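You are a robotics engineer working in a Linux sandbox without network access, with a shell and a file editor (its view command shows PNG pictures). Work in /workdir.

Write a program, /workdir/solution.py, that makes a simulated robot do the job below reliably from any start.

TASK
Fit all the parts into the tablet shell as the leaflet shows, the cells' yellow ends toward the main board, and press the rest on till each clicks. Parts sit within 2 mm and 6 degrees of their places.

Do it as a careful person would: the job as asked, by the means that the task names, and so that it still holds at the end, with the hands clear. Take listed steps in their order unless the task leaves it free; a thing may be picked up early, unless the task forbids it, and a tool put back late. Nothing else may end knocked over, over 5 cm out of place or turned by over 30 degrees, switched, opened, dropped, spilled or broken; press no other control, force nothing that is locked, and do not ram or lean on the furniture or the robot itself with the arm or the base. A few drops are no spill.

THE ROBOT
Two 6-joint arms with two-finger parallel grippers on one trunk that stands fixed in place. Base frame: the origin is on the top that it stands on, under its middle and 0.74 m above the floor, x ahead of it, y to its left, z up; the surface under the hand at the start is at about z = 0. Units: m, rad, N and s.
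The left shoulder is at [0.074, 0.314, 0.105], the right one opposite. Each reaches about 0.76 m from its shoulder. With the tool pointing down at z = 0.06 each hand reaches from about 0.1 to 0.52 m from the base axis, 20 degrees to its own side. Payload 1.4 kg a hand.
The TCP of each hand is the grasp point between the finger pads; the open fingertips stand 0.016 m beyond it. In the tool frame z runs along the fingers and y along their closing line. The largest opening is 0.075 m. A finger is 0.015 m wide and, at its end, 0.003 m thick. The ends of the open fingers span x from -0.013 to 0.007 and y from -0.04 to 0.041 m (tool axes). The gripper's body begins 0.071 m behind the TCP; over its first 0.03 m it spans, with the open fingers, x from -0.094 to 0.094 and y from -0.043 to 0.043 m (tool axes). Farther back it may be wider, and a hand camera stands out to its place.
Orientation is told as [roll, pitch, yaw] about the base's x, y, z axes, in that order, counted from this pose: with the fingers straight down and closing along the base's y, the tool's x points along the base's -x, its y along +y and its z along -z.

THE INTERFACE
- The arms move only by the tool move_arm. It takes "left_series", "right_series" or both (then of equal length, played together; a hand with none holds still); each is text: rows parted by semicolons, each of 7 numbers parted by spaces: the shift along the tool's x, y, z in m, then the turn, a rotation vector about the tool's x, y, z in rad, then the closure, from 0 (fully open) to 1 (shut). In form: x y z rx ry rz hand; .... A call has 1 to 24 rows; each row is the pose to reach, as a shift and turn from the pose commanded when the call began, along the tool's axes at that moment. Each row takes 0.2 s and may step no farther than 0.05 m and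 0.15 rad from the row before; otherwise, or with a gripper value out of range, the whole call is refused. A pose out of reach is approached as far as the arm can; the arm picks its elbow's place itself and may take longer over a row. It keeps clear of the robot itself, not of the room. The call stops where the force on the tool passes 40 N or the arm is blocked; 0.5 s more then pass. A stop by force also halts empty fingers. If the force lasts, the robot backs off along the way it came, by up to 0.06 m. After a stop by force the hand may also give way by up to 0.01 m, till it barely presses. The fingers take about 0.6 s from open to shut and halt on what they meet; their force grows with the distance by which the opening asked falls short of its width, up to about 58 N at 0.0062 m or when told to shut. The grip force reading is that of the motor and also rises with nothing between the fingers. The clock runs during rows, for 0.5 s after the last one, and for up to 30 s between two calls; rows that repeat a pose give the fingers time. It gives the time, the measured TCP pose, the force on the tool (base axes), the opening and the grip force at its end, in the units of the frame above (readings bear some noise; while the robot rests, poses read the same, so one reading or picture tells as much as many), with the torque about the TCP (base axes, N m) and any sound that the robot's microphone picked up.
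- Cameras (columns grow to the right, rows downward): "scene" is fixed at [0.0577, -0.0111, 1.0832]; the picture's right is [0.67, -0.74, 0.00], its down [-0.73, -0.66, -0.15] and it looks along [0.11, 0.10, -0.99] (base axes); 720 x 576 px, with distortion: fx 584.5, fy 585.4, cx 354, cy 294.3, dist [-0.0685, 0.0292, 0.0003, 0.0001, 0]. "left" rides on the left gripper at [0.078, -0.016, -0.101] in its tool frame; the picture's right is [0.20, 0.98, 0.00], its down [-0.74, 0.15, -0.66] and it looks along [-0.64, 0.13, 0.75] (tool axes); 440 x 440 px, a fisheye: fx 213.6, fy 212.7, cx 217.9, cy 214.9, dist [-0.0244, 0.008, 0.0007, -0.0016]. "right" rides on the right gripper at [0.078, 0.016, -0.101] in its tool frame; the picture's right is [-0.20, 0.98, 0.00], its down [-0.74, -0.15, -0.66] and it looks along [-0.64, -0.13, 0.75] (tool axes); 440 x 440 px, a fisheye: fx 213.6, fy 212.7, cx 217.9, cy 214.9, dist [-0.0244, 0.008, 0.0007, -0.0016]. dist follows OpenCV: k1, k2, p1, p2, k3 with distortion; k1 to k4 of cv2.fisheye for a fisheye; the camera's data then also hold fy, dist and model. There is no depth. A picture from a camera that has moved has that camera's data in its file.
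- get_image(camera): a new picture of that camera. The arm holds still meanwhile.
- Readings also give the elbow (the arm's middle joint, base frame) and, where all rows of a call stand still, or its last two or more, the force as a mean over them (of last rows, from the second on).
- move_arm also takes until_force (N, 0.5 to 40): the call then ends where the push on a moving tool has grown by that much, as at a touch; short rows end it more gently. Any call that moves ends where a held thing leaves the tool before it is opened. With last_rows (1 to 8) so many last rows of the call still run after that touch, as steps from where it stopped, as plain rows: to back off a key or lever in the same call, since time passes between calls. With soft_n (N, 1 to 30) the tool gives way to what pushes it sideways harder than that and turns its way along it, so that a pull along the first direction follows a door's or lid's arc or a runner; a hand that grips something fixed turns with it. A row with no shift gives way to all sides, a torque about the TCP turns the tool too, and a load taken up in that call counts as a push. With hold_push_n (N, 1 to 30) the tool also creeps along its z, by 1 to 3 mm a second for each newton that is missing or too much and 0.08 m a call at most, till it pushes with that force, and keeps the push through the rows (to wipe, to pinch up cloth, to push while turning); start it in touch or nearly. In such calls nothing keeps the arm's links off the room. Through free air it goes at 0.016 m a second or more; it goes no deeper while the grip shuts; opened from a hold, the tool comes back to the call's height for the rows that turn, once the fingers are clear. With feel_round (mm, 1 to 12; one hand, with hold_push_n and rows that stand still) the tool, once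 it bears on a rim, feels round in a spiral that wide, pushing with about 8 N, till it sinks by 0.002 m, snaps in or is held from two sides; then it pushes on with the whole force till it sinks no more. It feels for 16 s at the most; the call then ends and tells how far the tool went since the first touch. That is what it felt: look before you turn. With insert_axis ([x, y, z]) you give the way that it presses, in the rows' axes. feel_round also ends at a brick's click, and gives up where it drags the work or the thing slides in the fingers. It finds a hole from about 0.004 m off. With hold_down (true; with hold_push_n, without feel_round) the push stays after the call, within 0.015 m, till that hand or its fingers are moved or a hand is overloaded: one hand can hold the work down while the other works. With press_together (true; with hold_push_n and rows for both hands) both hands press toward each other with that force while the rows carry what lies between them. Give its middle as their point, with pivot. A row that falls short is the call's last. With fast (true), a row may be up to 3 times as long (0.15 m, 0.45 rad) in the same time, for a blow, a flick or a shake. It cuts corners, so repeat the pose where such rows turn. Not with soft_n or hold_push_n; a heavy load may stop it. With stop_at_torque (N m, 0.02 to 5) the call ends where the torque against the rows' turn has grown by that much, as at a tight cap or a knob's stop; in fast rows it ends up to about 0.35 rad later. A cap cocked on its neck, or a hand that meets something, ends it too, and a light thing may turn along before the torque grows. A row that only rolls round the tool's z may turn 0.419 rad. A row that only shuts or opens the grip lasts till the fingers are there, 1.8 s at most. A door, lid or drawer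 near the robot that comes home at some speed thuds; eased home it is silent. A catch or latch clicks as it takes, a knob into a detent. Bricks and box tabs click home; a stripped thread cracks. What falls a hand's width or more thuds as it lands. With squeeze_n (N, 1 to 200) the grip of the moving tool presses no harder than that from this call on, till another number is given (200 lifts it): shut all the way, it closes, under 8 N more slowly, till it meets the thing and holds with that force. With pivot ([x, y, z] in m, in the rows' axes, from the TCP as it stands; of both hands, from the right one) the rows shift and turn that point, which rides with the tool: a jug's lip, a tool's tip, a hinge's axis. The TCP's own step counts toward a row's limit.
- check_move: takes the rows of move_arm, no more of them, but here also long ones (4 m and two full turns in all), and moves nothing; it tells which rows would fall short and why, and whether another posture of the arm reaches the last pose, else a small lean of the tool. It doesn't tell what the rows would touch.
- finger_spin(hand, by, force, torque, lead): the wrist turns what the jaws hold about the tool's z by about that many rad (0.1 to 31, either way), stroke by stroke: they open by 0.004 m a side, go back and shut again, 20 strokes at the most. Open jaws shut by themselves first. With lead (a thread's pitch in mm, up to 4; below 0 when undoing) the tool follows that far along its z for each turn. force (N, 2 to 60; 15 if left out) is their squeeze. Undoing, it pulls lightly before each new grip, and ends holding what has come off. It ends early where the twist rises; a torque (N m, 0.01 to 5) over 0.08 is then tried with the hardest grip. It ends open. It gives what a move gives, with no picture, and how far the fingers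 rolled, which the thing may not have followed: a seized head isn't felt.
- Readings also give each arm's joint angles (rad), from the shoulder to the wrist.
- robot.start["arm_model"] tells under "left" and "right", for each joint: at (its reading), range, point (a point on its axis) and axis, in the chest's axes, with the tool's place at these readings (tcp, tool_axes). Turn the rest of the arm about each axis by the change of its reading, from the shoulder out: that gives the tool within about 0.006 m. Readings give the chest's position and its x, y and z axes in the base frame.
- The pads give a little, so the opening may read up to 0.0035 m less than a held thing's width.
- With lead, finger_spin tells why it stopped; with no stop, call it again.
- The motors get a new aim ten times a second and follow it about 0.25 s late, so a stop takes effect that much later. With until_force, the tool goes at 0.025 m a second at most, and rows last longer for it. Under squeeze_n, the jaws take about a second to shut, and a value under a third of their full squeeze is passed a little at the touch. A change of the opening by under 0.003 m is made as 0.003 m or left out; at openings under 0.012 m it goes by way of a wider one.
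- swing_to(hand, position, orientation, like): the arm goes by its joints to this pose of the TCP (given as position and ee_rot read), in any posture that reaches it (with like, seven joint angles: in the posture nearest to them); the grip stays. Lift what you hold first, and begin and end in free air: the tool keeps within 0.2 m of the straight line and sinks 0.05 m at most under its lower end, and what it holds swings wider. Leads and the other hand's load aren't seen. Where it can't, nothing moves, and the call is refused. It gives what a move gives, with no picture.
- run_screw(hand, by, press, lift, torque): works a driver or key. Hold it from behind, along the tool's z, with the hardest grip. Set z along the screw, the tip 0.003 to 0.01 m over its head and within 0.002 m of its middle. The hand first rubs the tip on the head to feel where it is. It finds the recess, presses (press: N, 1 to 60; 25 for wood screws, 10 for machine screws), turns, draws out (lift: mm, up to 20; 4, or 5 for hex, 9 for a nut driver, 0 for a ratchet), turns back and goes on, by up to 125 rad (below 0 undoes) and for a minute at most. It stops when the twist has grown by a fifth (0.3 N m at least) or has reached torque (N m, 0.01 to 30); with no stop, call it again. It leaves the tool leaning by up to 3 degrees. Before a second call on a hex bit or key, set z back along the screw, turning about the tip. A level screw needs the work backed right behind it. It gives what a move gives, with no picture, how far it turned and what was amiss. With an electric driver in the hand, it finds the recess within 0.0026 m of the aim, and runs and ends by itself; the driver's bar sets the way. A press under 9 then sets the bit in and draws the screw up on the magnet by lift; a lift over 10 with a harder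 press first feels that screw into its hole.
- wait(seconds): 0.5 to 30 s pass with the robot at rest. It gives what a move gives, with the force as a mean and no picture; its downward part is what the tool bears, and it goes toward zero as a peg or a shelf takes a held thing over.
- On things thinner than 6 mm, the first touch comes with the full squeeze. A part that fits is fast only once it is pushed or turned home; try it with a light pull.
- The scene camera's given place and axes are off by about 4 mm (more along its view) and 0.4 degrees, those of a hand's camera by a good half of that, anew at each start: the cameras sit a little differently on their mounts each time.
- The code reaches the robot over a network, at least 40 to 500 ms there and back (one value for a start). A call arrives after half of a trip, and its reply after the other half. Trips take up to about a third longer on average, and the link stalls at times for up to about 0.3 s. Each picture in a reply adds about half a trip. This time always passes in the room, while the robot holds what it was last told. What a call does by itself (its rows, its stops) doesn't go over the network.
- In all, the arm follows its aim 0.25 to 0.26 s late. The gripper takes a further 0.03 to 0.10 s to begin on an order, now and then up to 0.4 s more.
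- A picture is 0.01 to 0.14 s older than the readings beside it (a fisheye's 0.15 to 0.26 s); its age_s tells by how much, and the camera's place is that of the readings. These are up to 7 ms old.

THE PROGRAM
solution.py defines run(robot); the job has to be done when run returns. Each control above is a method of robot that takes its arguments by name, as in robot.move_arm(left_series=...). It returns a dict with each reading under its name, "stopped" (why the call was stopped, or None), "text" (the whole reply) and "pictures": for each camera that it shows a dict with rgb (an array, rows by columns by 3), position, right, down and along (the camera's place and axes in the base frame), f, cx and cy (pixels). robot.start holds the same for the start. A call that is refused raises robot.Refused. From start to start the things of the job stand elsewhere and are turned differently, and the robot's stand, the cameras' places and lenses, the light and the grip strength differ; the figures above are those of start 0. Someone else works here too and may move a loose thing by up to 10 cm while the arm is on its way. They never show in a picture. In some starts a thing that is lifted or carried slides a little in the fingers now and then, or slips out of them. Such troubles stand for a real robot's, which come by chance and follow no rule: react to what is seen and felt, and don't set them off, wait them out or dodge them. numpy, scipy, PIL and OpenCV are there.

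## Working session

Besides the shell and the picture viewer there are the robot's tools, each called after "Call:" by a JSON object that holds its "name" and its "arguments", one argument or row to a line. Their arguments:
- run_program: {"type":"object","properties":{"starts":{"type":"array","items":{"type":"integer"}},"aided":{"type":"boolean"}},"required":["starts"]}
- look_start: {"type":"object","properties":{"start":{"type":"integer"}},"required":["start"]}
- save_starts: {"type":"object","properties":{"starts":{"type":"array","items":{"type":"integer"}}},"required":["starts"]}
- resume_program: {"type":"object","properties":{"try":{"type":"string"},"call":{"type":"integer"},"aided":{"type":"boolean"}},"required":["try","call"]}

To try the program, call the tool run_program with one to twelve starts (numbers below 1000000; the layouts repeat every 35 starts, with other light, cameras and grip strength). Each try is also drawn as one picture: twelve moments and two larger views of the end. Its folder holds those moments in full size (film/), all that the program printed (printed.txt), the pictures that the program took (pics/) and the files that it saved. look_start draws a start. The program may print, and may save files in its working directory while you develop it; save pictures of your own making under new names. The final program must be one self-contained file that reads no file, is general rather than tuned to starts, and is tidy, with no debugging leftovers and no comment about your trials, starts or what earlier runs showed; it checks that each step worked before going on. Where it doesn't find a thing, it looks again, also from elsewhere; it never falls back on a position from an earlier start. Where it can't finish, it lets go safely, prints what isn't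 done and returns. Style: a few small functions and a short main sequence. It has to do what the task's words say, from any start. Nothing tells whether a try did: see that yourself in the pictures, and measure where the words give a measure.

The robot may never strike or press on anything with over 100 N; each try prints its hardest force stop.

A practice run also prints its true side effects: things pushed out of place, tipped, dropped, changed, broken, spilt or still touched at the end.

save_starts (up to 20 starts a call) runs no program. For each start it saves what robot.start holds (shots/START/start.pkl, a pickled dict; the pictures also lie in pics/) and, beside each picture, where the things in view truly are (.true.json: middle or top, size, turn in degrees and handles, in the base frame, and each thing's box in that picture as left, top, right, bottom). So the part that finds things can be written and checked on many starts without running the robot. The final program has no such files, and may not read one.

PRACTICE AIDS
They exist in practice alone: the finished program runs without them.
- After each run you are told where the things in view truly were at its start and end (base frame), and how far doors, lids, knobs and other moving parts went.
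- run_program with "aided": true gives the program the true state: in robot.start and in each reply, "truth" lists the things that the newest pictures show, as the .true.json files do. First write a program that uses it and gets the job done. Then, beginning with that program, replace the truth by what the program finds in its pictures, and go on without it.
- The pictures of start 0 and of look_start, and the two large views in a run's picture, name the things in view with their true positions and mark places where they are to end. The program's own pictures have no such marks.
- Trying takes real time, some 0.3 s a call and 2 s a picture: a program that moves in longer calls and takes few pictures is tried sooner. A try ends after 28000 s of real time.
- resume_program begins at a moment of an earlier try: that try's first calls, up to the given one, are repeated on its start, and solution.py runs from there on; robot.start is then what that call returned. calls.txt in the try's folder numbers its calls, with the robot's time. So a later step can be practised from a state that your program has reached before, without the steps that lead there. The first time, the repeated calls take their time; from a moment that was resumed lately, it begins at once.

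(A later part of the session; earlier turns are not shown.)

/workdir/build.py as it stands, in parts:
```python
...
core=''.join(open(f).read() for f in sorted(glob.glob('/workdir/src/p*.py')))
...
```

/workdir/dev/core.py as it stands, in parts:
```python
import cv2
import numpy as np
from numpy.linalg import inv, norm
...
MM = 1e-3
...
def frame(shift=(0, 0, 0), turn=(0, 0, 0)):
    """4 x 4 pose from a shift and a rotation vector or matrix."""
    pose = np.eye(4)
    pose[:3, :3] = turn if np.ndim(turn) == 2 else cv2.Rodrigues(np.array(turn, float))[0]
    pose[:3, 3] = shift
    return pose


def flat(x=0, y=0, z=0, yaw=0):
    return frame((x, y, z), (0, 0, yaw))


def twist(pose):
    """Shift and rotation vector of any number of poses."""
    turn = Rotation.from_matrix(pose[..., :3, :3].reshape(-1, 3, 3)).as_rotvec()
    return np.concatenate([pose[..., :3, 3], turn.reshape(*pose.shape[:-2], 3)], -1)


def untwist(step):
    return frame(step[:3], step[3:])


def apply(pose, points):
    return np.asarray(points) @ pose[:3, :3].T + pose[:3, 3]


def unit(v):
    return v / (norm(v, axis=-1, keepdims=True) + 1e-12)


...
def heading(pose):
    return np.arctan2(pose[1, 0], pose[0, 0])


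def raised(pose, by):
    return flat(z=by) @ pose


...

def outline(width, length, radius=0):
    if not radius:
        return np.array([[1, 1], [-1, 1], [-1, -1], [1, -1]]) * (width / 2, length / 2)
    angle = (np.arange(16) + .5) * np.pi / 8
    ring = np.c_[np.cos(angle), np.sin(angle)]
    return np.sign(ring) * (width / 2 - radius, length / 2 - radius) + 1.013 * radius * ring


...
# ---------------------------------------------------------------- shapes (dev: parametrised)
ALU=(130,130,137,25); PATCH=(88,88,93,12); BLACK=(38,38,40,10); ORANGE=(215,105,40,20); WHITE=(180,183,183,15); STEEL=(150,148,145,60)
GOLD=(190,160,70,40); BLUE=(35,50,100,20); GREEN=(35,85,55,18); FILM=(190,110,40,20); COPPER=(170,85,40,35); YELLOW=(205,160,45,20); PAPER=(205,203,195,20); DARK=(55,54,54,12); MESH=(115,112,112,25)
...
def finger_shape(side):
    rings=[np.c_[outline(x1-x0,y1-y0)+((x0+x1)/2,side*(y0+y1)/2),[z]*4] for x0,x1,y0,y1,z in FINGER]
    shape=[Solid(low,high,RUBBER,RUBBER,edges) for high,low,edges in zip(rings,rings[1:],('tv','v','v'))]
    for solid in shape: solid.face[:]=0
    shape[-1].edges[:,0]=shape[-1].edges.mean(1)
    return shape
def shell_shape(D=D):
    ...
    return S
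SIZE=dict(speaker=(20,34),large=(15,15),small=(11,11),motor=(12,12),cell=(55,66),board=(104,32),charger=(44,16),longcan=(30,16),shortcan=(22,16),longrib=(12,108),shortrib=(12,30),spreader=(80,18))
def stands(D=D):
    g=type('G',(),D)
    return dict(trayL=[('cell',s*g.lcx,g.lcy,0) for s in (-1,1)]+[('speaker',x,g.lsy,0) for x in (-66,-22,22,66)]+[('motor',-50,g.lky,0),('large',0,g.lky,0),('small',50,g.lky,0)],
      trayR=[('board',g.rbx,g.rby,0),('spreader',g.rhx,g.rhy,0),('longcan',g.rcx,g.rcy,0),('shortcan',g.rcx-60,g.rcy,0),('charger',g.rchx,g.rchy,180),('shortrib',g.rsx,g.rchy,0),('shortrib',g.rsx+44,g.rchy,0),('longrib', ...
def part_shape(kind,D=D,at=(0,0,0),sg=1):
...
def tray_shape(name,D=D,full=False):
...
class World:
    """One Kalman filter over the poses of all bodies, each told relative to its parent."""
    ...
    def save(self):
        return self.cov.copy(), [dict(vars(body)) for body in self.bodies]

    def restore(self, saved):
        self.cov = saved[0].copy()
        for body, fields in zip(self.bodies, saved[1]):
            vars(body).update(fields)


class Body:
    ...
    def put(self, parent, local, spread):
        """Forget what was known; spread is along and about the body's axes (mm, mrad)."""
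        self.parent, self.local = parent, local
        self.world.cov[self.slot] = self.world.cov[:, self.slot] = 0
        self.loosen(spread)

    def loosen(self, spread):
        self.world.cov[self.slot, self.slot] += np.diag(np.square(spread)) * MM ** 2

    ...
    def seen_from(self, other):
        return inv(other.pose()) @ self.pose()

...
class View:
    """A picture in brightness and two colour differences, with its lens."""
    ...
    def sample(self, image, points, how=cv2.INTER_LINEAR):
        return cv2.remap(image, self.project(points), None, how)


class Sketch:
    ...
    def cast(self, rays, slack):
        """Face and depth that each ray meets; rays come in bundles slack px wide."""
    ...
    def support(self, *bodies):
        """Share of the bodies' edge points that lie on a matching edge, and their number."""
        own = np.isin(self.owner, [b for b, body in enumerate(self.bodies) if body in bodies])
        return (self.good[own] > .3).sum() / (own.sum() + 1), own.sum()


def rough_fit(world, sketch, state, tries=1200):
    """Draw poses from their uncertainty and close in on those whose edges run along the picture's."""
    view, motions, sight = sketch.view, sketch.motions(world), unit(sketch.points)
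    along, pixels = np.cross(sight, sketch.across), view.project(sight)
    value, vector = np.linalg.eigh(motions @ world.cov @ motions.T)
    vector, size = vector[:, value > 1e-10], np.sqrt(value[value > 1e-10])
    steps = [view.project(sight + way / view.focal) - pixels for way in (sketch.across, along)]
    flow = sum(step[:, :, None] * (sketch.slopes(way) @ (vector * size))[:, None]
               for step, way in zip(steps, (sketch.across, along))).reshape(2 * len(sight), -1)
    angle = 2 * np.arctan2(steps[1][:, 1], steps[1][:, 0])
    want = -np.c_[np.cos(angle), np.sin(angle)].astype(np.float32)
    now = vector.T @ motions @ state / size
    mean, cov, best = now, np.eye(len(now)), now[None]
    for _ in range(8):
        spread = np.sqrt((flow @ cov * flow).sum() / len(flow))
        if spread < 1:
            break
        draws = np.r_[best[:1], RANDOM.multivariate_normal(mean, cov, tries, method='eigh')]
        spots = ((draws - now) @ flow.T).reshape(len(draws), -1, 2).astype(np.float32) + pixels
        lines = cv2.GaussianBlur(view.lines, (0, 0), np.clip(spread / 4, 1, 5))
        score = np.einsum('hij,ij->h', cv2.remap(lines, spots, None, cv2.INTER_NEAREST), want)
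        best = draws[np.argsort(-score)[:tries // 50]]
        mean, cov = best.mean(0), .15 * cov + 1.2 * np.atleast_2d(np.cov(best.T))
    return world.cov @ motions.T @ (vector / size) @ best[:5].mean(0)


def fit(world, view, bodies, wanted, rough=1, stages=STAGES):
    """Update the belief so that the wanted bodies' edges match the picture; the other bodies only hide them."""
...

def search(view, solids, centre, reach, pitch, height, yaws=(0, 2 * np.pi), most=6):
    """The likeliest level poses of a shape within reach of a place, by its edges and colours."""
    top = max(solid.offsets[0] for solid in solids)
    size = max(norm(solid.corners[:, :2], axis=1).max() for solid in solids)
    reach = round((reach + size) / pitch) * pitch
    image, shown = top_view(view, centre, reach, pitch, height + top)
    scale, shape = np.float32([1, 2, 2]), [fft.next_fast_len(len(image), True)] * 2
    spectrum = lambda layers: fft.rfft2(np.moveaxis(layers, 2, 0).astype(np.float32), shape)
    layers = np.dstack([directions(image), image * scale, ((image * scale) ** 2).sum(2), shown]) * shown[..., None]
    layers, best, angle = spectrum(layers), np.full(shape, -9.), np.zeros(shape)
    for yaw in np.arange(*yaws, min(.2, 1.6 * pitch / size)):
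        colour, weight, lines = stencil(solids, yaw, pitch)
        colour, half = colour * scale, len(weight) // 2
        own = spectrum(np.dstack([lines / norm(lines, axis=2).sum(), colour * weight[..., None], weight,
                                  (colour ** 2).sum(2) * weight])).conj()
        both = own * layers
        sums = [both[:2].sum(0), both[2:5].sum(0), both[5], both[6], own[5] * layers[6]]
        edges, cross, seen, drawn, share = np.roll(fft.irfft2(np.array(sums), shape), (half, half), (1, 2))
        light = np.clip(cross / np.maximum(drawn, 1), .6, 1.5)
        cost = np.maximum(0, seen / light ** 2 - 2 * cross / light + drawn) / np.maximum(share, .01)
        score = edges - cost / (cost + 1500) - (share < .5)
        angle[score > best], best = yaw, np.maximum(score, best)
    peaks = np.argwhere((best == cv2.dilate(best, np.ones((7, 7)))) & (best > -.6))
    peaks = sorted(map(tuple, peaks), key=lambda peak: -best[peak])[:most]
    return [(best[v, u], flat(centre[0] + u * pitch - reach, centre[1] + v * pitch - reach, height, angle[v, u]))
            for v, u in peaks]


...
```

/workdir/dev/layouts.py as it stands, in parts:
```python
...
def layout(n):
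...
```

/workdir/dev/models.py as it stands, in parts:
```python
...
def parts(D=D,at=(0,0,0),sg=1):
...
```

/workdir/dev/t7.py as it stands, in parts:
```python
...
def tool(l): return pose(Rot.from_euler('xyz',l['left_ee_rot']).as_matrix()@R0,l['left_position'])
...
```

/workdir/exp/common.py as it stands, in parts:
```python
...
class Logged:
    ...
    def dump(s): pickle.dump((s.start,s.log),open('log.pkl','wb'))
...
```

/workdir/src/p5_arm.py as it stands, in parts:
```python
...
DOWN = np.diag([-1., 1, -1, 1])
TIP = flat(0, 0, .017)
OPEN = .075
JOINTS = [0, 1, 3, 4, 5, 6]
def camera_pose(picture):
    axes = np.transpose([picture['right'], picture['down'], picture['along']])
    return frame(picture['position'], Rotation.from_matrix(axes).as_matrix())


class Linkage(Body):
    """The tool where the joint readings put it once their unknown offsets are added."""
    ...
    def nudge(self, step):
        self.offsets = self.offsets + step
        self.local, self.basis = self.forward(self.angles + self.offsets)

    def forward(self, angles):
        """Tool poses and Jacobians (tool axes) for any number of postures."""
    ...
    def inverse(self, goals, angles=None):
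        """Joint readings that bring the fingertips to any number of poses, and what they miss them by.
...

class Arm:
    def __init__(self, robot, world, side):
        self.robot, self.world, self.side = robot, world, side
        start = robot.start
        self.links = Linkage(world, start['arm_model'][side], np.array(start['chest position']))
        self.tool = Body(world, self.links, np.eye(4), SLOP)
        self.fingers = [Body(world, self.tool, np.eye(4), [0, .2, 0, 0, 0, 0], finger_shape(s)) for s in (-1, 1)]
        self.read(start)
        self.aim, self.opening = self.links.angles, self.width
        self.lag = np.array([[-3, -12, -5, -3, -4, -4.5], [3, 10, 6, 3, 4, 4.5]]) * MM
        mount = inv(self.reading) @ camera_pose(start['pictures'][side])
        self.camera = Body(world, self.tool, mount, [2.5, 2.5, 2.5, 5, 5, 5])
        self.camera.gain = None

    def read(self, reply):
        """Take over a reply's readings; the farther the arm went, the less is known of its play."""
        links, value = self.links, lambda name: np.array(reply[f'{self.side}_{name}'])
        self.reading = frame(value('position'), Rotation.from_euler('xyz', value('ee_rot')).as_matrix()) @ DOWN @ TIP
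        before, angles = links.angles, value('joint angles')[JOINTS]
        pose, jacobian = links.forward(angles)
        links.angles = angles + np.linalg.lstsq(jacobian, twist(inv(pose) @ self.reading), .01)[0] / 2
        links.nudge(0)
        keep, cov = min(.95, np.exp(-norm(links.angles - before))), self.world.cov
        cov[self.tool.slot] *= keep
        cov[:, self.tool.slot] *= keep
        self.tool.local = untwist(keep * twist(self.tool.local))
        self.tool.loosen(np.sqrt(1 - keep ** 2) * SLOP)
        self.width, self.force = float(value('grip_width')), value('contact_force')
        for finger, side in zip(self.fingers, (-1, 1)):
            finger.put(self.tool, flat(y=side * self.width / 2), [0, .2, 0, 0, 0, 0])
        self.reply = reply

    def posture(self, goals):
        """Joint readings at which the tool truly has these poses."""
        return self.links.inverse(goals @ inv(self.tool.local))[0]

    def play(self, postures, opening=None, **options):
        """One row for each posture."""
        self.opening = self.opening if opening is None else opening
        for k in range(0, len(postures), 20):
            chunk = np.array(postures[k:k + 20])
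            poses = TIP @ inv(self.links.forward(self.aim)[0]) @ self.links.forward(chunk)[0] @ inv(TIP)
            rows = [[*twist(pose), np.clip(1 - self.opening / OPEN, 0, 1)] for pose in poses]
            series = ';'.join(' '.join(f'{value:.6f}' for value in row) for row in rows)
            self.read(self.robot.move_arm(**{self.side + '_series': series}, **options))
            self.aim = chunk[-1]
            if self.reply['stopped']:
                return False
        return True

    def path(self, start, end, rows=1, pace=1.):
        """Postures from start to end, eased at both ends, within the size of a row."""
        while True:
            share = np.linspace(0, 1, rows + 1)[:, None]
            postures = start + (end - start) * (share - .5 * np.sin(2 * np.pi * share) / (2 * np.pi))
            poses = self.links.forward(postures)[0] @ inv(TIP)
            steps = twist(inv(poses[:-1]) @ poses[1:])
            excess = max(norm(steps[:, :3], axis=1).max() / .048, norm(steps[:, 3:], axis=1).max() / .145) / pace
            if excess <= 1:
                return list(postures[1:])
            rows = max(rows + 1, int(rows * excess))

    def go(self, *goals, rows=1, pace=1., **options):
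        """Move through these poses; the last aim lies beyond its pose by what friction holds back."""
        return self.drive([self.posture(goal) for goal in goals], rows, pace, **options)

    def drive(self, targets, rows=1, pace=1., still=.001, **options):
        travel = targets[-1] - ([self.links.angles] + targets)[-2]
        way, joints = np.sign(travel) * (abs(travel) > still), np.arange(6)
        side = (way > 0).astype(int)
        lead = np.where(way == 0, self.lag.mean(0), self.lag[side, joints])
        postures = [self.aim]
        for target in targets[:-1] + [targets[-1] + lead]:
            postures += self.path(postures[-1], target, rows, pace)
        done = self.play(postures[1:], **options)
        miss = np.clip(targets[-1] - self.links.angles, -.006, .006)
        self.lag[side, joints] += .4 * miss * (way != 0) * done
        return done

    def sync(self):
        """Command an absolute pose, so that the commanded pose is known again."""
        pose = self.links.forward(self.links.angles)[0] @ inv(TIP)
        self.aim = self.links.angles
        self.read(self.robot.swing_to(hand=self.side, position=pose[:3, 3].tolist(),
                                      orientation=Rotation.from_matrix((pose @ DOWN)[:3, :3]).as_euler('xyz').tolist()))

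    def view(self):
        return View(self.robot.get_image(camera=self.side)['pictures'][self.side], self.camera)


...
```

```bash
cd /workdir
python3 - <<'E'
s=open('src/p5_arm.py').read()
a=s.index("class Arm:")
s=s[:a]+'''class Arm:
    def __init__(self, robot, world, side):
        self.robot, self.world, self.side = robot, world, side
        start = robot.start
        self.links = Linkage(world, start['arm_model'][side], np.array(start['chest position']))
        self.tool = Body(world, self.links, np.eye(4), SLOP)
        self.fingers = [Body(world, self.tool, np.eye(4), [0] * 6, finger_shape(s)) for s in (-1, 1)]
        self.sounds, self.parked = [], False
        self.read(start)
        self.aim, self.opening = self.links.angles, self.width
        self.lag = np.array([[-3, -12, -5, -3, -4, -4.5], [3, 10, 6, 3, 4, 4.5]]) * MM
        self.camera = Camera(world, self.tool, inv(self.reading) @ camera_pose(start['pictures'][side]), [2.5] * 3 + [5] * 3)

    def read(self, reply):
        """Take over a reply's readings; the farther the arm went, the less is known of its play."""
        links, value = self.links, lambda name: np.array(reply[f'{self.side}_{name}'])
        self.reading = frame(value('position'), Rotation.from_euler('xyz', value('ee_rot')).as_matrix()) @ DOWN @ TIP
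        before, angles = links.angles, value('joint angles')[JOINTS]
        pose, jacobian = links.forward(angles)
        links.angles = angles + np.linalg.lstsq(jacobian, twist(inv(pose) @ self.reading), .01)[0] / 2
        links.nudge(0)
        keep, cov = min(.95, np.exp(-norm(links.angles - before))), self.world.cov
        cov[self.tool.slot] *= keep
        cov[:, self.tool.slot] *= keep
        self.tool.local = untwist(keep * twist(self.tool.local))
        self.tool.loosen(np.sqrt(1 - keep ** 2) * SLOP)
        self.width, self.force, self.stopped = float(value('grip_width')), value('contact_force'), reply['stopped']
        for finger, side in zip(self.fingers, (-1, 1)):
            finger.put(self.tool, flat(y=side * self.width / 2), [0, .2, 0, 0, 0, 0])
        for line in re.findall('heard: (.*)', reply['text']):
            self.sounds += re.findall(r'\\w+', line)
        self.reply = reply  # dev

    def posture(self, goals):
        """Joint readings at which the tool truly has these poses."""
        return self.links.inverse(goals @ inv(self.tool.local))[0]

    def send(self, steps, **options):
        """Play rows, each a shift and turn of the TCP; false if the call was stopped."""
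        closure = np.clip(1 - self.opening / OPEN, 0, 1)
        series = ';'.join(' '.join(f'{value:.6f}' for value in (*step, closure)) for step in steps)
        self.read(self.robot.move_arm(**{self.side + '_series': series}, **options))
        self.parked = False
        return not self.stopped

    def play(self, postures):
        for k in range(0, len(postures), 24):
            chunk = np.array(postures[k:k + 24])
            poses = TIP @ inv(self.links.forward(self.aim)[0]) @ self.links.forward(chunk)[0] @ inv(TIP)
            self.aim = chunk[-1]
            if not self.send(twist(poses)):
                self.sync()
                return False
        return True

    def path(self, start, end, rows):
        """Postures from start to end, eased at both ends, within the size of a row."""
        while True:
            share = np.linspace(0, 1, rows + 1)[:, None]
            postures = start + (end - start) * (share - .5 * np.sin(2 * np.pi * share) / (2 * np.pi))
            poses = self.links.forward(postures)[0] @ inv(TIP)
            steps = twist(inv(poses[:-1]) @ poses[1:])
            excess = max(norm(steps[:, :3], axis=1).max() / .048, norm(steps[:, 3:], axis=1).max() / .145)
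            if excess <= 1:
                return list(postures[1:])
            rows = max(rows + 1, int(rows * excess))

    def drive(self, targets, rows=1):
        """Move through these postures; the last aim lies beyond its own by what friction holds back."""
        travel = targets[-1] - ([self.links.angles] + targets)[-2]
        way, joints = np.sign(travel) * (abs(travel) > .001), np.arange(6)
        side = (way > 0).astype(int)
        lead = np.where(way == 0, self.lag.mean(0), self.lag[side, joints])
        postures = [self.aim]
        for target in targets[:-1] + [targets[-1] + lead]:
            postures += self.path(postures[-1], target, rows)
        done = self.play(postures[1:])
        if done and self.tool.pose()[2, 3] > .002:
            self.lag[side, joints] += .4 * np.clip(targets[-1] - self.links.angles, -.006, .006) * (way != 0)
        return done

    def go(self, goal, rows=2):
        return self.drive([self.posture(goal)], rows)

    def travel(self, goal):
        """Rise, cross the table without swinging wide, and come down to a pose."""
        start, base = self.tool.pose(), self.links.base[:2]
        if norm(twist(inv(start) @ goal) / [.03, .03, .1, .5, .5, .5]) < 1:
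            return self.go(goal)
        ends = np.array([raised(pose, max(0, CRUISE - pose[2, 3])) for pose in (start, goal)])
        first, last = self.posture(ends)
        share = np.linspace(0, 1, 2 + int(abs(last - first)[[0, 1]].max() / .35))[:, None]
        postures = first + (last - first) * share
        poses = self.links.forward(postures + self.links.offsets)[0]
        chord = poses[0, :3, 3] + (poses[-1, :3, 3] - poses[0, :3, 3]) * share
        out = poses[:, :2, 3] - base
        radius = np.minimum(norm(out, axis=1), np.maximum(.2, norm(chord[:, :2] - base, axis=1)))
        poses[:, :3, 3] = np.c_[base + unit(out) * radius[:, None], chord[:, 2]]
        return self.drive([*self.links.inverse(poses, postures)[0]] + [self.posture(goal)] * int(goal[2, 3] < CRUISE))

    def grip(self, opening):
        self.opening = opening
        return self.send(np.zeros((2, 6)), squeeze_n=SQUEEZE)

    def push(self, way, force):
        """Press along a direction with the fingertips."""
        return self.send(np.zeros((8, 6)), hold_push_n=force, insert_axis=(way @ self.tool.pose()[:3, :3]).tolist())

    def ease(self):
        """Take the pressure off and come clear."""
        height = self.reading[2, 3]
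        for _ in range(8):
            self.send([[*self.tool.pose()[2, :3] * rise, 0, 0, 0] for rise in (.015, .03, .045)])
            if self.reading[2, 3] > height + .012:
                break
        self.sync()

    def sync(self):
        """Command an absolute pose, so that the commanded pose is known again."""
        self.aim = self.links.angles
        pose = self.links.forward(self.aim)[0] @ inv(TIP) @ DOWN
        try:
            self.read(self.robot.swing_to(hand=self.side, position=pose[:3, 3].tolist(),
                                          orientation=Rotation.from_matrix(pose[:3, :3]).as_euler('xyz').tolist()))
        except self.robot.Refused as refusal:
            note('sync refused', refusal)  # dev
            pass

    def view(self):
        time.sleep(.2)
        return View(self.robot.get_image(camera=self.side)['pictures'][self.side], self.camera)


SLOP = np.array([2.5, 2.5, 2.5, 12, 12, 12])
CRUISE = .065
SQUEEZE = 18
'''
open('src/p5_arm.py','w').write(s)
s=open('src/p1_geometry.py').read()
s=s.replace("import cv2\n","import itertools\nimport re\nimport time\n\nimport cv2\n")
open('src/p1_geometry.py','w').write(s)
s=open('src/p3_belief.py').read()
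s+='''

class Camera(Body):
    gain = None
'''
open('src/p3_belief.py','w').write(s)
s=open('src/p4_vision.py').read()
s=s.replace('''def rough_fit(''','''    def likeness(self, body):
        """Share of the body's visible surface that has its colours."""
        b, corners = self.bodies.index(body), np.concatenate([solid.corners for solid in body.solids])
        low, high, ticks = corners.min(0), corners.max(0), np.linspace(.1, .9, 14)
        rays = unit(apply(self.poses[b], low + (high - low) * [(x, y, .8) for x in ticks for y in ticks]))[:, None]
        face = self.cast(rays, 2)[0][:, 0]
        shown = (self.body_of[face] == b) & (self.view.sample(self.view.free, rays, cv2.INTER_NEAREST)[:, 0] > 0)
        if shown.sum() < 20:
            return 0
        seen, paint = self.view.sample(self.view.ycc, rays)[shown, 0], self.paints[face[shown]]
        light = np.clip(seen[:, :1] / paint[:, :1], .4, 1.5)
        hue = norm(seen[:, 1:] - light * paint[:, 1:3], axis=1) < 10 + .4 * light[:, 0] * norm(paint[:, 1:3], axis=1)
        return np.mean(hue & (abs(seen[:, 0] - paint[:, 0]) < 10 + 1.8 * paint[:, 3] + .3 * paint[:, 0]))


def rough_fit(''').replace("own.sum()\n\n\n    def likeness","own.sum()\n\n    def likeness")
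open('src/p4_vision.py','w').write(s)
s=open('src/p2_shapes.py').read()
s=s.replace("ALU=(130,130,137,25)","ALU=(130,130,137,35)")
s+='''
SHAPES={k:part_shape(k) for k in SIZE}; SHAPES.update(shell=shell_shape(),trayL=tray_shape('trayL'),trayR=tray_shape('trayR'))
STANDS=stands()
SEATS=dict(board=[(0,48,19.3)],charger=[(0,-67,18)],cell=[(-40,-14,18),(40,-14,18)],motor=[(-99,0,18)],large=[(-70,50,18)],small=[(70,50,18)],speaker=[(s*99,t*48,18) for s in(-1,1) for t in(-1,1)],
  longcan=[(-24,54,21.8)],shortcan=[(22,54,21.8)],longrib=[(0,-13.3,22.6)],shortrib=[(-40,25.5,22.8),(40,25.5,22.8)],spreader=[(0,54,23.8)])
GRIPPED=dict(board=(0,32,1.5),charger=(0,16,1.5),cell=(55,66,4.5),motor=(12,12,4),large=(15,15,5),small=(11,11,4.5),speaker=(20,34,6),longcan=(30,16,2),shortcan=(22,16,2),longrib=(10,0,1),shortrib=(10,0,1),spreader=(0,18,1))
PRESS=dict(charger=[(-9,0),(9,0)],longrib=[(0,0),(0,50),(0,-50)],shortrib=[(0,11)],board=[(0,0),(-44,4),(44,4)],spreader=[(0,0),(-24,0),(22,0)])
'''
open('src/p2_shapes.py','w').write(s)
E
cat > src/p6_bench.py <<'E'


# ---------------------------------------------------------------- what lies where

class Unfinished(Exception):
    pass


class Thing(Body):
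    def __init__(self, world, name):
        super().__init__(world, None, np.eye(4), [0] * 6, SHAPES[name])
        self.name, self.found, self.seat, self.failed = name, False, None, []
        self.corners = np.concatenate([solid.corners for solid in self.solids])
        self.radius = norm(self.corners[:, :2], axis=1).max()

    def place(self):
        return self.pose()[:3, 3]


def headroom(points, things, margin=0):
    """How far each point can sink till it meets the table or one of the things."""
    room = points[..., 2].copy()
    for thing in things:
        pose = thing.pose()
        near = norm(points[..., :2] - pose[:2, 3], axis=-1) < thing.radius + margin
        for solid in thing.solids if near.any() else []:
            normals = solid.normals @ pose[:3, :3].T
            gap = (points[near] - pose[:3, 3]) @ normals.T - solid.offsets - margin * (abs(normals[:, 2]) < .7)
            up = normals[:, 2] >= 0
            meets = gap / (normals[:, 2] + np.where(up, 1e-6, -1e-6))
            enter, leave = meets[:, up].max(1), meets[:, ~up].min(1)
            room[near] = np.minimum(room[near], np.where(enter <= leave, enter, np.inf))
    return room


class Bench:
    """The arms, the shell, the trays and the parts, and the ways to find and follow them."""

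    def __init__(self, robot):
        self.robot, self.world = robot, World()
        self.arms = [Arm(robot, self.world, side) for side in ('left', 'right')]
        self.camera = Camera(self.world, None, camera_pose(robot.start['pictures']['scene']), [4, 4, 6, 7, 7, 7])
        self.shell, self.trays = Thing(self.world, 'shell'), [Thing(self.world, name) for name in STANDS]
        self.parts = []
        for tray in self.trays:
            for name, x, y, yaw in STANDS[tray.name]:
                self.parts.append(Thing(self.world, name))
                if name not in ('cell', 'board'):
                    self.parts[-1].put(tray, flat(x * MM, y * MM, .012, np.radians(yaw)), [.4, .4, .1, 2, 2, 10])

    def known(self, but=None):
        return [thing for thing in [self.shell, *self.trays, *self.parts] if thing.found and thing is not but]

    def around(self, view):
        """The known things that are near enough to count in a picture, and the fingers."""
        eye = view.camera.pose()[:3, 3]
        things = [thing for thing in self.known() if norm(thing.place()[:2] - eye[:2]) < thing.radius + 1.3 * eye[2]]
        return things + sum([arm.fingers for arm in self.arms if arm.camera is view.camera], [])

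    def track(self, view, but=None, rough=1):
        """Fit the known things to a picture; the shell or tray that fills most of it has to match."""
        things, saved = self.around(view), self.world.save()
        wanted = [thing for thing in things if thing is not but]
        for attempt in range(4):
            sketch = fit(self.world, view, things, wanted, rough + attempt)
            marks = [(*sketch.support(stand), stand) for stand in [self.shell, *self.trays]] if sketch else [(0, 0, None)]
            share, points, stand = max(marks, key=lambda mark: mark[1])
            record('track', view, sketch, stand and stand.name, share, points)  # dev
            if share > .4 or points < 80:
                return None
            self.world.restore(saved)
        return stand

    def match(self, view, thing, rough):
        """Fit one thing, with what it carries, to a picture; tells how well it is seen there."""
        things = self.around(view)
        things += [thing] * (thing not in things)
        wanted = [other for other in things if other is thing or other.parent is thing]
        sketch = fit(self.world, view, things, wanted, rough)
        share, points = sketch.support(*wanted) if sketch else (0, 0)
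        likeness = sketch.likeness(thing) if points else 0
        record('match', view, sketch, thing.name, share, points, likeness)  # dev
        return share * likeness

    def look(self, arm, part, rough=0):
        """Follow the hand and a part in a new picture; false if the part is not where it should be."""
        view = arm.view()
        self.track(view, part, rough)
        saved = self.world.save()
        for attempt in range(3):
            if self.match(view, part, max(rough, attempt)) > SEEN:
                return True
            self.world.restore(saved)
        return False

    def lay(self, thing, pose, eye):
        """Suppose a thing at a level pose, slid along the line of sight till it rests on what is known."""
        thing.found = True
        if thing not in self.parts:
            thing.put(None, pose, [15, 15, .5, 3, 3, 80])
            for part in self.parts:
                part.found |= part.parent is thing
            return
        footprint = thing.corners.max(0) * list(itertools.product(np.linspace(-.8, .8, 5), np.linspace(-.8, .8, 5), [0]))
        ground = pose[:3, 3].copy()
        for _ in range(2):
            points = apply(pose, footprint)
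            height = np.percentile(points[:, 2] - headroom(points, self.known(thing)), 70)
            pose = frame(ground + (eye - ground) * height / eye[2], pose[:3, :3])
        thing.put(None, pose, [6, 6, 3, 90, 90, 100])

    def allowed(self, thing, place):
        """False for places off the table, on the leaflet or taken by a like part."""
        if not self.shell.found:
            return .1 < place[0] < .5
        x, y, _ = apply(inv(self.shell.pose()), place)
        twins = [other for other in self.known(thing) if other.name == thing.name]
        return (-.3 < y < (.18 if abs(x) < .24 else .28) and -.75 < x < .5
                and all(norm(twin.place()[:2] - place[:2]) > .8 * twin.corners.max(0)[:2].min() for twin in twins))

    def find(self, thing, view, centre, reach):
        """Search a picture for a thing within reach of a place."""
        eye, saved, best = view.camera.pose()[:3, 3], self.world.save(), (FOUND, None)
        if thing in self.parts:
            pitch = max(eye[2] / view.focal, reach / 250)
            guesses = search(view, thing.solids, centre, reach, pitch, .006)
        else:
            load = [solid.moved(part.local) for part in self.parts if part.parent is thing for solid in part.solids]
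            pitch = .007 if thing is self.shell else .004
            guesses = search(view, thing.solids + load, centre, reach, pitch, 0, (-2.5, -.6))
        guesses = [pose for _, pose in guesses if self.allowed(thing, pose[:3, 3])]
        for pose in guesses[:6] if thing in self.parts else guesses[:2] * 3:
            self.lay(thing, raised(pose, 0), eye)
            score = self.match(view, thing, 2)
            if score > best[0]:
                best = score, self.world.save()
            self.world.restore(saved)
        if best[1]:
            self.world.restore(best[1])
            note('found', thing.name, 'score %.2f' % best[0], thing.place() * 1e3, np.degrees(heading(thing.pose())))  # dev

    def park(self, arm):
        """Fold an arm up, turned away from the shell."""
        base = arm.links.base
        gap = np.sign(base[1]) * (base[1] - self.shell.place()[1]) if self.shell.found else 1
        swing = np.sign(base[1]) * np.clip((.32 - gap) / .18, 0, .7)
        if not arm.parked:
            arm.parked = arm.travel(flat(*base[:2], .14, swing) @ flat(.18) @ DOWN)

    def use(self, arm):
        self.park(self.arms[1 - self.arms.index(arm)])
        return arm

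    def overlook(self, place, roll):
        """A picture of a place from above, by the nearer hand."""
        last = self.shell.place()[1] - .33 if self.shell.found else -.3
        place = np.array([max(place[0], .17 if abs(place[1]) < .2 else .06), max(place[1], last)])
        arm = self.use(min(self.arms, key=lambda arm: norm(place - arm.links.base[:2])))
        out = place - arm.links.base[:2]
        spot = arm.links.base[:2] + unit(out) * np.clip(norm(out) + .04, .18, .34)
        arm.opening = OPEN
        arm.travel(flat(*spot, .13, np.arctan2(out[1], out[0]) + roll) @ DOWN)
        return arm.view()

    def views(self, place):
        """Pictures of ever more of the table, beginning above a place."""
        shifts = [(0, 0), (0, .24), (0, -.24), (-.2, .15), (-.2, -.15), (0, .45), (-.2, .4), (-.2, -.4)]
        for roll in (0, 1.5, -1.5):
            for k, shift in enumerate(shifts):
                yield self.overlook(place[:2] + shift, roll)
                if k % 3 == 2:
                    yield View(self.robot.get_image(camera='scene')['pictures']['scene'], self.camera)

    def seek(self, things, place):
        """Look around till all these things are found, and any tray that turns out to have moved."""
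        for view in self.views(place):
            eye = view.camera.pose()[:3, 3]
            centre, reach = (place, .7) if view.camera is self.camera else (eye, 1.3 * eye[2])
            stand = self.track(view)
            if stand in self.trays and view.camera is not self.camera:
                self.find(stand, view, stand.place(), .13)
            for thing in things:
                if not thing.found:
                    self.find(thing, view, centre, reach)
            if all(thing.found for thing in things):
                return
        raise Unfinished('not found: ' + ', '.join(thing.name for thing in things if not thing.found))

    def survey(self):
        for arm in self.arms:
            arm.sync()
            fit(self.world, arm.view(), arm.fingers, arm.fingers)
        self.seek([self.shell], np.array([.28, -.2]))
        self.seek(self.trays + [part for part in self.parts if not part.parent], self.shell.place())


SEEN, FOUND = .25, .45
E
cat > src/p7_plan.py <<'E'


# ---------------------------------------------------------------- choosing a grip

HULL = np.array([(x, y, -.1, 1) for x in (-.043, .043) for y in (-.094, 0, .094)] + [(.094, 0, -.118, 1), (-.08, 0, -.23, 1)])
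GAP = .0035


def strain(bench, arm, poses):
    """Cost of bringing the tool to each pose and just above it: infinite out of reach, high near obstacles."""
    links, both = arm.links, np.array([poses, raised(poses, .015)])
    angles, miss = links.inverse(both)
    reached = ((norm(miss[..., :3], axis=-1) < MM) & (norm(miss[..., 3:], axis=-1) < .01)).all(0)
    spare = np.minimum(angles - links.limits[0], links.limits[1] - angles).min((0, -1))
    hull = np.swapaxes(poses @ HULL.T, -1, -2)[..., :3]
    x, y, z = np.moveaxis(apply(inv(bench.shell.pose()), hull), -1, 0)
    overlap = [.07 - norm(hull[..., :2] - links.base[:2], axis=-1), .05 - norm(hull[..., :2], axis=-1),
               (y - .19 - .2 * z) * (abs(x) < .24), .03 - z]
    crowded = np.maximum(0, np.max(overlap, (0, -1)))
    return np.where(reached, 12 * np.maximum(0, .2 - spare) + 300 * crowded, np.inf)


def finger_room(poses, widths, gap, things):
    """How far the tool can sink from each pose, with the fingers anywhere from widths apart to gap wider a side."""
    rings = [(x, y, 0) for x in (-.0053, -.0018, .0018, .0053) for y in np.linspace(0, gap + .0028, 3)]
    rings += [(x, y, z) for x, z in ((-.0085, -.004), (-.012, -.008), (-.017, -.013)) for y in (.001, gap + .0035)]
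    points = np.array(rings) + np.multiply.outer(widths, [0, .5, 0])[..., None, :]
    points = np.concatenate([points, points * [1, -1, 1]], -2)
    points = points @ np.swapaxes(poses[..., :3, :3], -1, -2) + poses[..., None, :3, 3]
    return headroom(points, things, .0007).min(-1)


def grips(bench, part):
    """Ways to take a part as it lies: tool poses in its axes, widths and costs."""
    *widths, side = np.array(GRIPPED[part.name]) * MM
    extent, poses, across, costs = part.corners.max(0), [], [], []
    for quarter, shift, lean, roll in itertools.product(range(4), (0, -.4, .4), np.arange(-5, 4) / 10, (0, -.15, .15)):
        length, width = extent[quarter % 2], widths[1 - quarter % 2]
        if width and (length > .02 or not shift) and (lean < -.25 or not roll):
            poses.append(flat(yaw=quarter * np.pi / 2) @ frame((shift * length, 0, 0), (roll, lean, 0)) @ DOWN)
            across.append(width)
            tried = part.failed.count((quarter, shift))
            costs.append((4 * abs(lean) + 12 * lean ** 2 + 25 * abs(roll) + 3 * abs(shift) + 10 * width + 1.5 * tried,
                          quarter, shift))
    poses, across, costs = np.array(poses), np.array(across), np.array(costs)
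    dip = .0053 * abs(poses[:, 2, 0])
    room = finger_room(part.pose() @ poses, across, GAP, bench.known(part)) + max(0, -part.place()[2])
    poses[:, 2, 3] = np.maximum(side - .0045 + dip / 2, -room - .001)
    bite = side + dip - np.maximum(poses[:, 2, 3], -room)
    return poses, across, costs[:, 0] + np.maximum(0, .003 - bite) * 700 + 8 * (bite < .0005), costs[:, 1:]


def release_height(bench, part, target, poses, widths):
    """How high above a target the part is let go, so that the fingers stay clear."""
    return np.maximum(.0033, .0012 - finger_room(target @ poses, widths, .002, bench.known(part)))


def free_seats(bench, part):
    seats = [flat(*np.array(seat) * MM) for seat in SEATS[part.name]]
    taken = [other.seat for other in bench.parts if other.seat is not None and other is not part]
    return [seat for seat in seats if not any(np.allclose(seat, other) for other in taken)]


def resting_spots(bench, part):
    """Free places on the table in front of the shell, in the shell's axes."""
    shell = bench.shell.pose()
    spots = [flat(x, -.097 - part.radius, 0, yaw) for x in np.arange(-2, 3) * .06 for yaw in np.arange(8) * np.pi / 4]
    ring = np.array(list(itertools.product(np.linspace(-1, 1, 9), np.linspace(-1, 1, 9), [0]))) * (part.corners.max(0) + .012)
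    points = np.array([apply(shell @ spot, ring) for spot in spots])
    free = (headroom(points, bench.known(part)) > points[..., 2] - MM).all(1)
    for x, y, _ in [(0, 0, 0)] + [arm.links.base for arm in bench.arms]:
        free &= (norm(points[..., :2] - (x, y), axis=-1) > (.11 if y else .06)).all(1)
    return [spot for spot, ok in zip(spots, free) if ok]


def plan(bench, part):
    """The cheapest way to a part's seat: cost, arm, grip, its width, and the seat or a spot to regrip at."""
    poses, widths, costs, marks = grips(bench, part)
    shell, seats, options = bench.shell.pose(), free_seats(bench, part), []
    picks = {arm: costs + strain(bench, arm, part.pose() @ poses) + .2 * arm.parked for arm in bench.arms}

    def offer(targets, extras):
        for arm, pick in picks.items():
            best = np.argsort(pick)[:min(np.isfinite(pick).sum(), 1500 // len(targets))]
            if len(best):
                total = pick[best] + strain(bench, arm, shell @ np.array(targets)[:, None] @ poses[best])
                for target, extra, row in zip(targets, extras, total):
                    row = row + 300 * release_height(bench, part, shell @ target, poses[best], widths[best])
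                    k = best[row.argmin()]
                    options.append((row.min() + extra, arm, poses[k], widths[k], tuple(marks[k]), target))

    offer(seats, [0] * len(seats))
    spots = resting_spots(bench, part) if min([option[0] for option in options] + [9]) > 4.5 else []
    if spots and part.name in ('cell', 'board', 'charger', 'speaker', 'large', 'small', 'motor'):
        plain = poses[(marks[:, 1] == 0) & (poses[:, 2, 2] < -.99)]
        onward = [strain(bench, arm, shell @ np.array(spots)[:, None] @ plain)
                  + strain(bench, arm, shell @ np.array(seats)[:, None] @ plain).min(0) for arm in bench.arms]
        offer(spots, 3 + np.min(onward, (0, 2)))
    return min(options, key=lambda option: option[0], default=(np.inf,))
E
cat > src/p8_job.py <<'E'


# ---------------------------------------------------------------- the job

def close_in(bench, arm, part, goal, point, tolerance, tries):
    """Move and look till a point on the tool is where the goal wants it; false if the part gets lost."""
    for attempt in range(tries):
        if not arm.go(goal()):
            return False
        part.loosen([.15, .15, .1, 3, 3, 3])
        if not bench.look(arm, part):
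            return False
        miss = twist(inv(goal() @ point()) @ arm.tool.pose() @ point()) / MM
        note('   miss', miss)  # dev
        if (abs(miss) < np.array(tolerance) * (1 + attempt / 10)).all():
            break
    return True


def pick(bench, arm, part, grip, width):
    """Take a part and lift it; false unless it is in the fingers."""
    above = lambda height: lambda: raised(part.pose() @ grip, height)
    arm.grip(min(OPEN, width + 2 * GAP + .001))
    if not (close_in(bench, arm, part, above(.011), lambda: np.eye(4), [1.3, 1.3, 3, 40, 40, 40], 4)
            and close_in(bench, arm, part, above(0), lambda: np.eye(4), [2, 1.5, 1.3, 60, 60, 40], 3)):
        return False
    held = inv(grip)
    held[[0, 2], 3] = part.seen_from(arm.tool)[[0, 2], 3]
    arm.grip(0)
    note('   closed', arm.width, twist(grip @ held) * 1e3)  # dev
    if abs(arm.width - width) < .003 and arm.go(raised(arm.tool.pose(), .035), 4) and arm.width > width - .003:
        part.put(arm.tool, held, [.6, .6, .5, 25, 25, 12])
        return True
    return False


def place(bench, arm, part, width, target):
    """Carry the held part over a pose in the shell's axes and let it drop there; false if it is lost before."""
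    shell = bench.shell
    above = lambda height: lambda: raised(shell.pose() @ target @ inv(part.local), height)
    if not arm.travel(above(.03)()) or arm.width < width - .003:
        return False
    if not bench.look(arm, part, 1):
        part.loosen([4, 4, 3, 150, 150, 60])
        bench.look(arm, part, 2)
    height = release_height(bench, part, shell.pose() @ target, inv(part.local), width)
    note('   in hand', twist(DOWN @ part.local) * 1e3, 'release', height)  # dev
    close_in(bench, arm, part, above(height + .005), lambda: part.local, [2, 2, 3, 60, 60, 60], 2)
    slack = .45 if target[2, 3] else 3
    close_in(bench, arm, part, above(height), lambda: part.local, [slack, slack, 1.2, 40, 40, slack / part.radius], 12)
    if arm.width < width - .003:
        return False
    pose = part.seen_from(shell)
    arm.grip(arm.width + .004)
    part.put(shell, flat(*pose[:2, 3], target[2, 3] + MM, heading(pose)), [1, 1, 1, 25, 25, 25])
    arm.go(raised(arm.tool.pose(), .022))
    return bench.look(arm, part, 1)


def offset(bench, part, seat):
    return twist(inv(bench.shell.pose() @ seat) @ part.pose()) / MM


def press(bench, arm, part):
    """Press a part with the shut fingertips, ever harder, till it clicks."""
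    arm.grip(0)
    turn = arm.tool.pose()[:3, :3]
    for x, y in PRESS.get(part.name, [(0, 0)]):
        def above():
            pose = frame(apply(part.pose(), [x * MM, y * MM, .01]), turn)
            return raised(pose, .003 - finger_room(pose, 0, 0, bench.known()))
        arm.go(raised(above(), .008))
        close_in(bench, arm, part, above, lambda: np.eye(4), [1.5, 1.5, 3, 90, 90, 90], 3)
        heard = len(arm.sounds)
        for force in (12, 21, 30, 30):
            going = arm.push(np.array([0, 0, -1]), force)
            note('   press', (x, y), force, arm.force, arm.sounds[heard:], arm.stopped)  # dev
            if not going or 'snap' in arm.sounds[heard:]:
                break
        arm.ease()
        if 'snap' in arm.sounds[heard:]:
            return True
    return False


def approach(bench, part):
    """Bring a hand over a part and choose a grip on it as it is seen from there; None if it is not there."""
    for _ in range(4):
        cost, *way = plan(bench, part)
        if cost == np.inf:
            raise Unfinished(f'{part.name} is out of reach')
        arm, grip, width = way[:3]
        note('  plan %.1f' % cost, arm.side, twist(grip @ DOWN), way[3], way[4][:3, 3] * 1e3)  # dev
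        before, arm.opening = part.pose(), min(OPEN, width + .02)
        bench.use(arm).travel(raised(before @ grip, .045))
        part.loosen([1, 1, .2, 10, 10, 25])
        if not bench.look(arm, part, 1):
            return None
        if norm(twist(inv(before) @ part.pose()) / [.006, .006, .002, .06, .06, .1]) < 1.5:
            break
    return way


def let_go(arm):
    """Open the fingers a little and lift them clear."""
    arm.grip(min(OPEN, arm.width + .006))
    arm.go(raised(arm.tool.pose(), .03))


def fit_in(bench, part):
    """Get one part into a seat, however often it has to be found and taken again."""
    for attempt in range(12):
        note('PART', part.name, attempt)  # dev
        if not part.found:
            bench.seek([part], part.place())
        way = approach(bench, part)
        if not way:
            part.found = False
            continue
        arm, grip, width, mark, target = way
        if not pick(bench, arm, part, grip, width):
            part.failed.append(mark)
            let_go(arm)
            part.loosen([2, 2, .5, 30, 30, 60])
        elif not place(bench, arm, part, width, target):
            part.put(None, flat(*part.place()[:2]), [0] * 6)
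            part.found = False
            let_go(arm)
        elif target[2, 3]:
            off = offset(bench, part, target)
            note('   laid', off)  # dev
            if norm(off[:2]) < 2.5 and (part.name == 'cell' or press(bench, arm, part)):
                part.seat = target
                part.put(bench.shell, target, [.4, .4, .4, 8, 8, 8])
                bench.look(arm, part)
                note('   DONE', part.name, offset(bench, part, target))  # dev
                return
    raise Unfinished(f'{part.name} does not stay in its seat')


LEAFLET = ['board', 'charger', 'cell', 'motor', 'large', 'small', 'speaker', 'longcan', 'shortcan', 'longrib', 'shortrib',
           'spreader']


def assemble(bench):
    for name in LEAFLET:
        for part in sorted((part for part in bench.parts if part.name == name), key=lambda part: -part.place()[2]):
            fit_in(bench, part)


def run(robot):
    bench = Bench(robot)
    try:
        bench.survey()
        assemble(bench)
    except Unfinished as trouble:
        print('Not done:', trouble)
    for arm in bench.arms:
        bench.park(arm)
E
cat > exp/main.py <<'E'
import pickle,traceback,os
np.set_printoptions(precision=2,suppress=True,linewidth=220)
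class Logged:
    def __init__(s,robot): s.robot=robot; s.start=robot.start; s.Refused=robot.Refused; s.calls=[]; s.t=0; s.fits=[]; s.out=open('log.txt','w',buffering=1)
    def __getattr__(s,name):
        def call(**k):
            try: r=getattr(s.robot,name)(**k)
            except s.Refused as e: s.calls.append((name,k,str(e))); raise
            s.t=r.get('t',s.t); s.calls.append((name,k,{a:b for a,b in r.items() if a!='pictures'}))
            for p in r.get('pictures',{}).values(): p['call']=len(s.calls)
            x=[l for l in r['text'].split('\n') if l and not l.startswith(('left_','right_','chest','t:','taken')) and 'joints allow' not in l and 'went since' not in l and l!='heard: snap']
            if x: note('   !',name,str(x)[:300])
            return r
        return call
def note(*a): print('%4d %4d'%(len(LOG.calls),LOG.t),*a,file=LOG.out)
def record(what,view,sk,name,*a):
    if sk is None: return
    LOG.fits.append((what,{k:v for k,v in view.picture.items() if k!='rgb'},view.camera.gain,view.camera.pose(),name,a,[(getattr(b,'name','finger'),b.slot.start,b.pose(),getattr(b.parent,'name',None if b.parent is None else 'tool'),b.local) for b in sk.bodies]))
    LOG.last=LOG.__dict__.get('last',[]); print('            .',what,name,*['%.2f'%x if x<1.01 else x for x in a],file=LOG.out)
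job=run
def run(robot):
    global LOG; LOG=Logged(robot)
    try: job(LOG)
    except Exception: note(traceback.format_exc())
    finally: note('END cpu',time.process_time()); pickle.dump((LOG.calls,LOG.fits),open('log.pkl','wb'))
E
python3 - <<'E'
s=open('/workdir/src/p1_geometry.py').read()
s=s.replace('''

def outline(''','''
    def moved(self, pose):
        solid = copy.copy(self)
        solid.corners, solid.offsets = apply(pose, self.corners), self.offsets + self.normals @ pose[:3, 3]
        return solid


def outline(''').replace("import itertools","import copy\nimport itertools")
open('/workdir/src/p1_geometry.py','w').write(s)
s=open('/workdir/src/p4b_search.py').read()
s=s.replace("yaws=(0, 2 * np.pi), most=6","yaws=(0, 2 * np.pi), most=20")
open('/workdir/src/p4b_search.py','w').write(s)
E
python3 build.py exp/main.py; cat > dev/t25.py <<'E'
from layouts import *
import core,sys
core.note=print; core.record=lambda w,v,sk,n,*a: print('      .',w,n,np.array(a)) if VERB else 0
VERB=len(sys.argv)>2
for n in eval(sys.argv[1]):
    R,log=load(12,n); B=Bench(R); L=layout(n); print('==',n,[(k,L[k][:2,3]*1e3,round(np.degrees(heading(L[k])))) for k in('shell','trayL','trayR') if k in L],[(k,T[:3,3]*1e3) for k,T,_ in L['loose']])
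    V=[(i,l) for i,l in enumerate(log) if l[0]=='get_image']
    for j in (8,9,10,3,4,0,6,7):
        i,l=V[j]; side=l[1]['camera']; t=time.process_time()
        if side!='scene': a=B.arms[side=='right']; a.read(log[i-1][2]); v=View(l[2]['pictures'][side],a.camera)
        else: v=View(l[2]['pictures'][side],B.camera)
        eye=v.camera.pose()[:3,3]; c,r=(B.shell.place(),.7) if side=='scene' else (eye,1.3*eye[2])
        st=B.track(v); 
        for th in [B.shell]+B.trays+[p for p in B.parts if not p.parent]:
            if not th.found and (B.shell.found or th is B.shell): B.find(th,v,c,r)
        print(' view',l[3],'bad' if st else '','%.1fs'%(time.process_time()-t))
        if len(B.known())==20: break
E
cd dev; python3 t25.py 35,37,41,46,54,58 2>&1 | cut -c1-260
```

```text
== 35 [('shell', array([324.,  90.]), -90), ('trayL', array([263.31, 372.39]), -96), ('trayR', array([ 313.91, -202.26]), -108)] [('cell', array([433.,  47.,   0.])), ('cell', array([334., 469.,   7.])), ('board', array([ 170., -243.,    4.]))]
 view ('right', 0, 0)  2.3s
found shell score 0.86 [316.8   80.28   0.02] -89.84125365380443
found trayR score 0.82 [ 315.53 -211.05    0.11] -107.80206796508917
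found board score 0.82 [ 171.77 -251.66    2.43] 61.576685229891964
 view ('right', 0.5, 0)  18.0s
found cell score 0.71 [435.69  39.04   4.95] 117.74807639264479
found cell score 0.61 [ 71.83 215.63   8.79] -91.5132033004234
 view ('right', 0.95, 0)  10.8s
 view ('left', 0, 0)  2.3s
found trayL score 0.90 [263.64 370.65   0.08] -95.47082373199295
 view ('left', 0.5, 0)  2.4s
== 37 [('shell', array([ 312., -160.]), -90), ('trayR', array([ 301.36, -411.9 ]), -87)] [('cell', array([534., 239.,   0.])), ('cell', array([167., -95.,   0.])), ('board', array([ 166., -223.,    0.]))]
found shell score 0.88 [ 299.15 -104.35    0.01] -84.54392646558301
found trayR score 0.82 [ 312.29 -405.43   -0.15] -81.91387961482593
 view ('right', 0, 0)  19.3s
found trayL score 0.79 [233.06 188.86  -0.03] -97.4173902209856
found cell score 0.64 [158.28 -91.29   0.81] 65.31806078437003
found board score 0.91 [ 164.58 -219.25   -0.24] -135.7461880676183
 view ('right', 0.5, 0)  14.3s
found cell score 0.58 [ 38.9  221.65   8.93] -88.50447674592229
 view ('right', 0.95, 0)  4.5s
== 41 [('shell', array([ 208., -406.]), -90), ('trayL', array([ 235., -155.]), -90), ('trayR', array([ 145.57, -705.86]), -98)] [('cell', array([229.,  -8.,   0.])), ('cell', array([ -44., -344.,    0.])), ('board', array([  54., -450.,    0.]))]
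found shell score 0.91 [ 209.33 -406.31   -0.02] -92.18038934941849
found trayL score 0.91 [ 236.9  -141.08   -0.05] -91.37961848384704
found cell score 0.75 [232.6    0.71   5.46] 104.57251459783525
found cell score 0.51 [483.02  81.09   5.57] -6.035683025817824
 view ('right', 0, 0)  20.4s
 view ('right', 0.5, 0)  8.7s
 view ('right', 0.95, 0)  8.1s
found board score 0.46 [469.25  33.08   9.3 ] 176.44661720222697
 view ('left', 0, 0)  7.0s
 view ('left', 0.5, 0)  2.4s
found trayR score 0.90 [ 135.45 -708.65   -0.11] -97.99655028333359
 view park  3.1s
== 46 [('shell', array([ 300., -214.]), -90), ('trayL', array([231.9,  76.7]), -101), ('trayR', array([ 257.24, -469.69]), -93)] [('cell', array([418., 173.,   0.])), ('cell', array([367.,  75.,   7.])), ('board', array([ 141., -447.,    7.]))]
found shell score 0.88 [ 314.98 -209.18    0.02] -87.84967198490313
found trayR score 0.79 [ 267.11 -469.7    -0.38] -91.4852195743676
found cell score 0.48 [352.49  74.94   5.31] 74.71832663209229
found board score 0.88 [ 149.46 -448.77    8.31] 49.289934070940554
 view ('right', 0, 0)  21.0s
found trayL score 0.84 [223.72  78.63   0.04] -99.44598982864404
found cell score 0.87 [389.42  58.79  13.65] -105.6643358105709
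 view ('right', 0.5, 0)  5.0s
== 54 [('shell', array([ 316., -410.]), -90), ('trayL', array([ 257.31, -128.2 ]), -55), ('trayR', array([ 335.91, -703.72]), -114)] [('cell', array([471., -74.,   0.])), ('cell', array([125., -99.,   4.])), ('board', array([ 106., -460.,    0.]))]
found shell score 0.87 [ 320.15 -405.82   -0.02] -84.91056769781142
found trayL score 0.94 [ 235.09 -131.01   -0.22] -50.259562681530944
found trayR score 0.63 [ 365.28 -695.2     0.11] -109.52824162521316
found cell score 0.67 [438.33 -59.45   5.06] 167.68253143023279
found board score 0.83 [ 115.28 -470.      2.76] -67.415539029707
 view ('right', 0, 0)  17.0s
found cell score 0.74 [  99.72 -100.43    1.95] -175.30191626773822
 view ('right', 0.5, 0)  4.0s
== 58 [('shell', array([312.,  90.]), -90), ('trayL', array([337.78, 387.91]), -81), ('trayR', array([ 274.82, -159.55]), -88)] [('cell', array([427., 201.,   4.])), ('cell', array([442.,  65.,   0.])), ('board', array([ 163., -128.,    5.]))]
 view ('right', 0, 0)  2.1s
found shell score 0.85 [298.07  97.21  -0.01] -85.84168568222562
found trayR score 0.82 [ 275.08 -155.18   -0.03] -84.02421889537413
 view ('right', 0.5, 0)  19.3s
found cell score 0.65 [ 42.14 220.41   8.45] -88.87306852832164
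found cell score 0.63 [422.58  75.78   5.11] 83.83027264370551
found board score 0.95 [ 155.53 -124.49    3.91] 85.67756798901348
 view ('right', 0.95, 0)  13.0s
 view ('left', 0, 0)  1.7s
found trayL score 0.79 [327.51 393.17   0.06] -80.25184128086312
 view ('left', 0.5, 0)  2.2s
```

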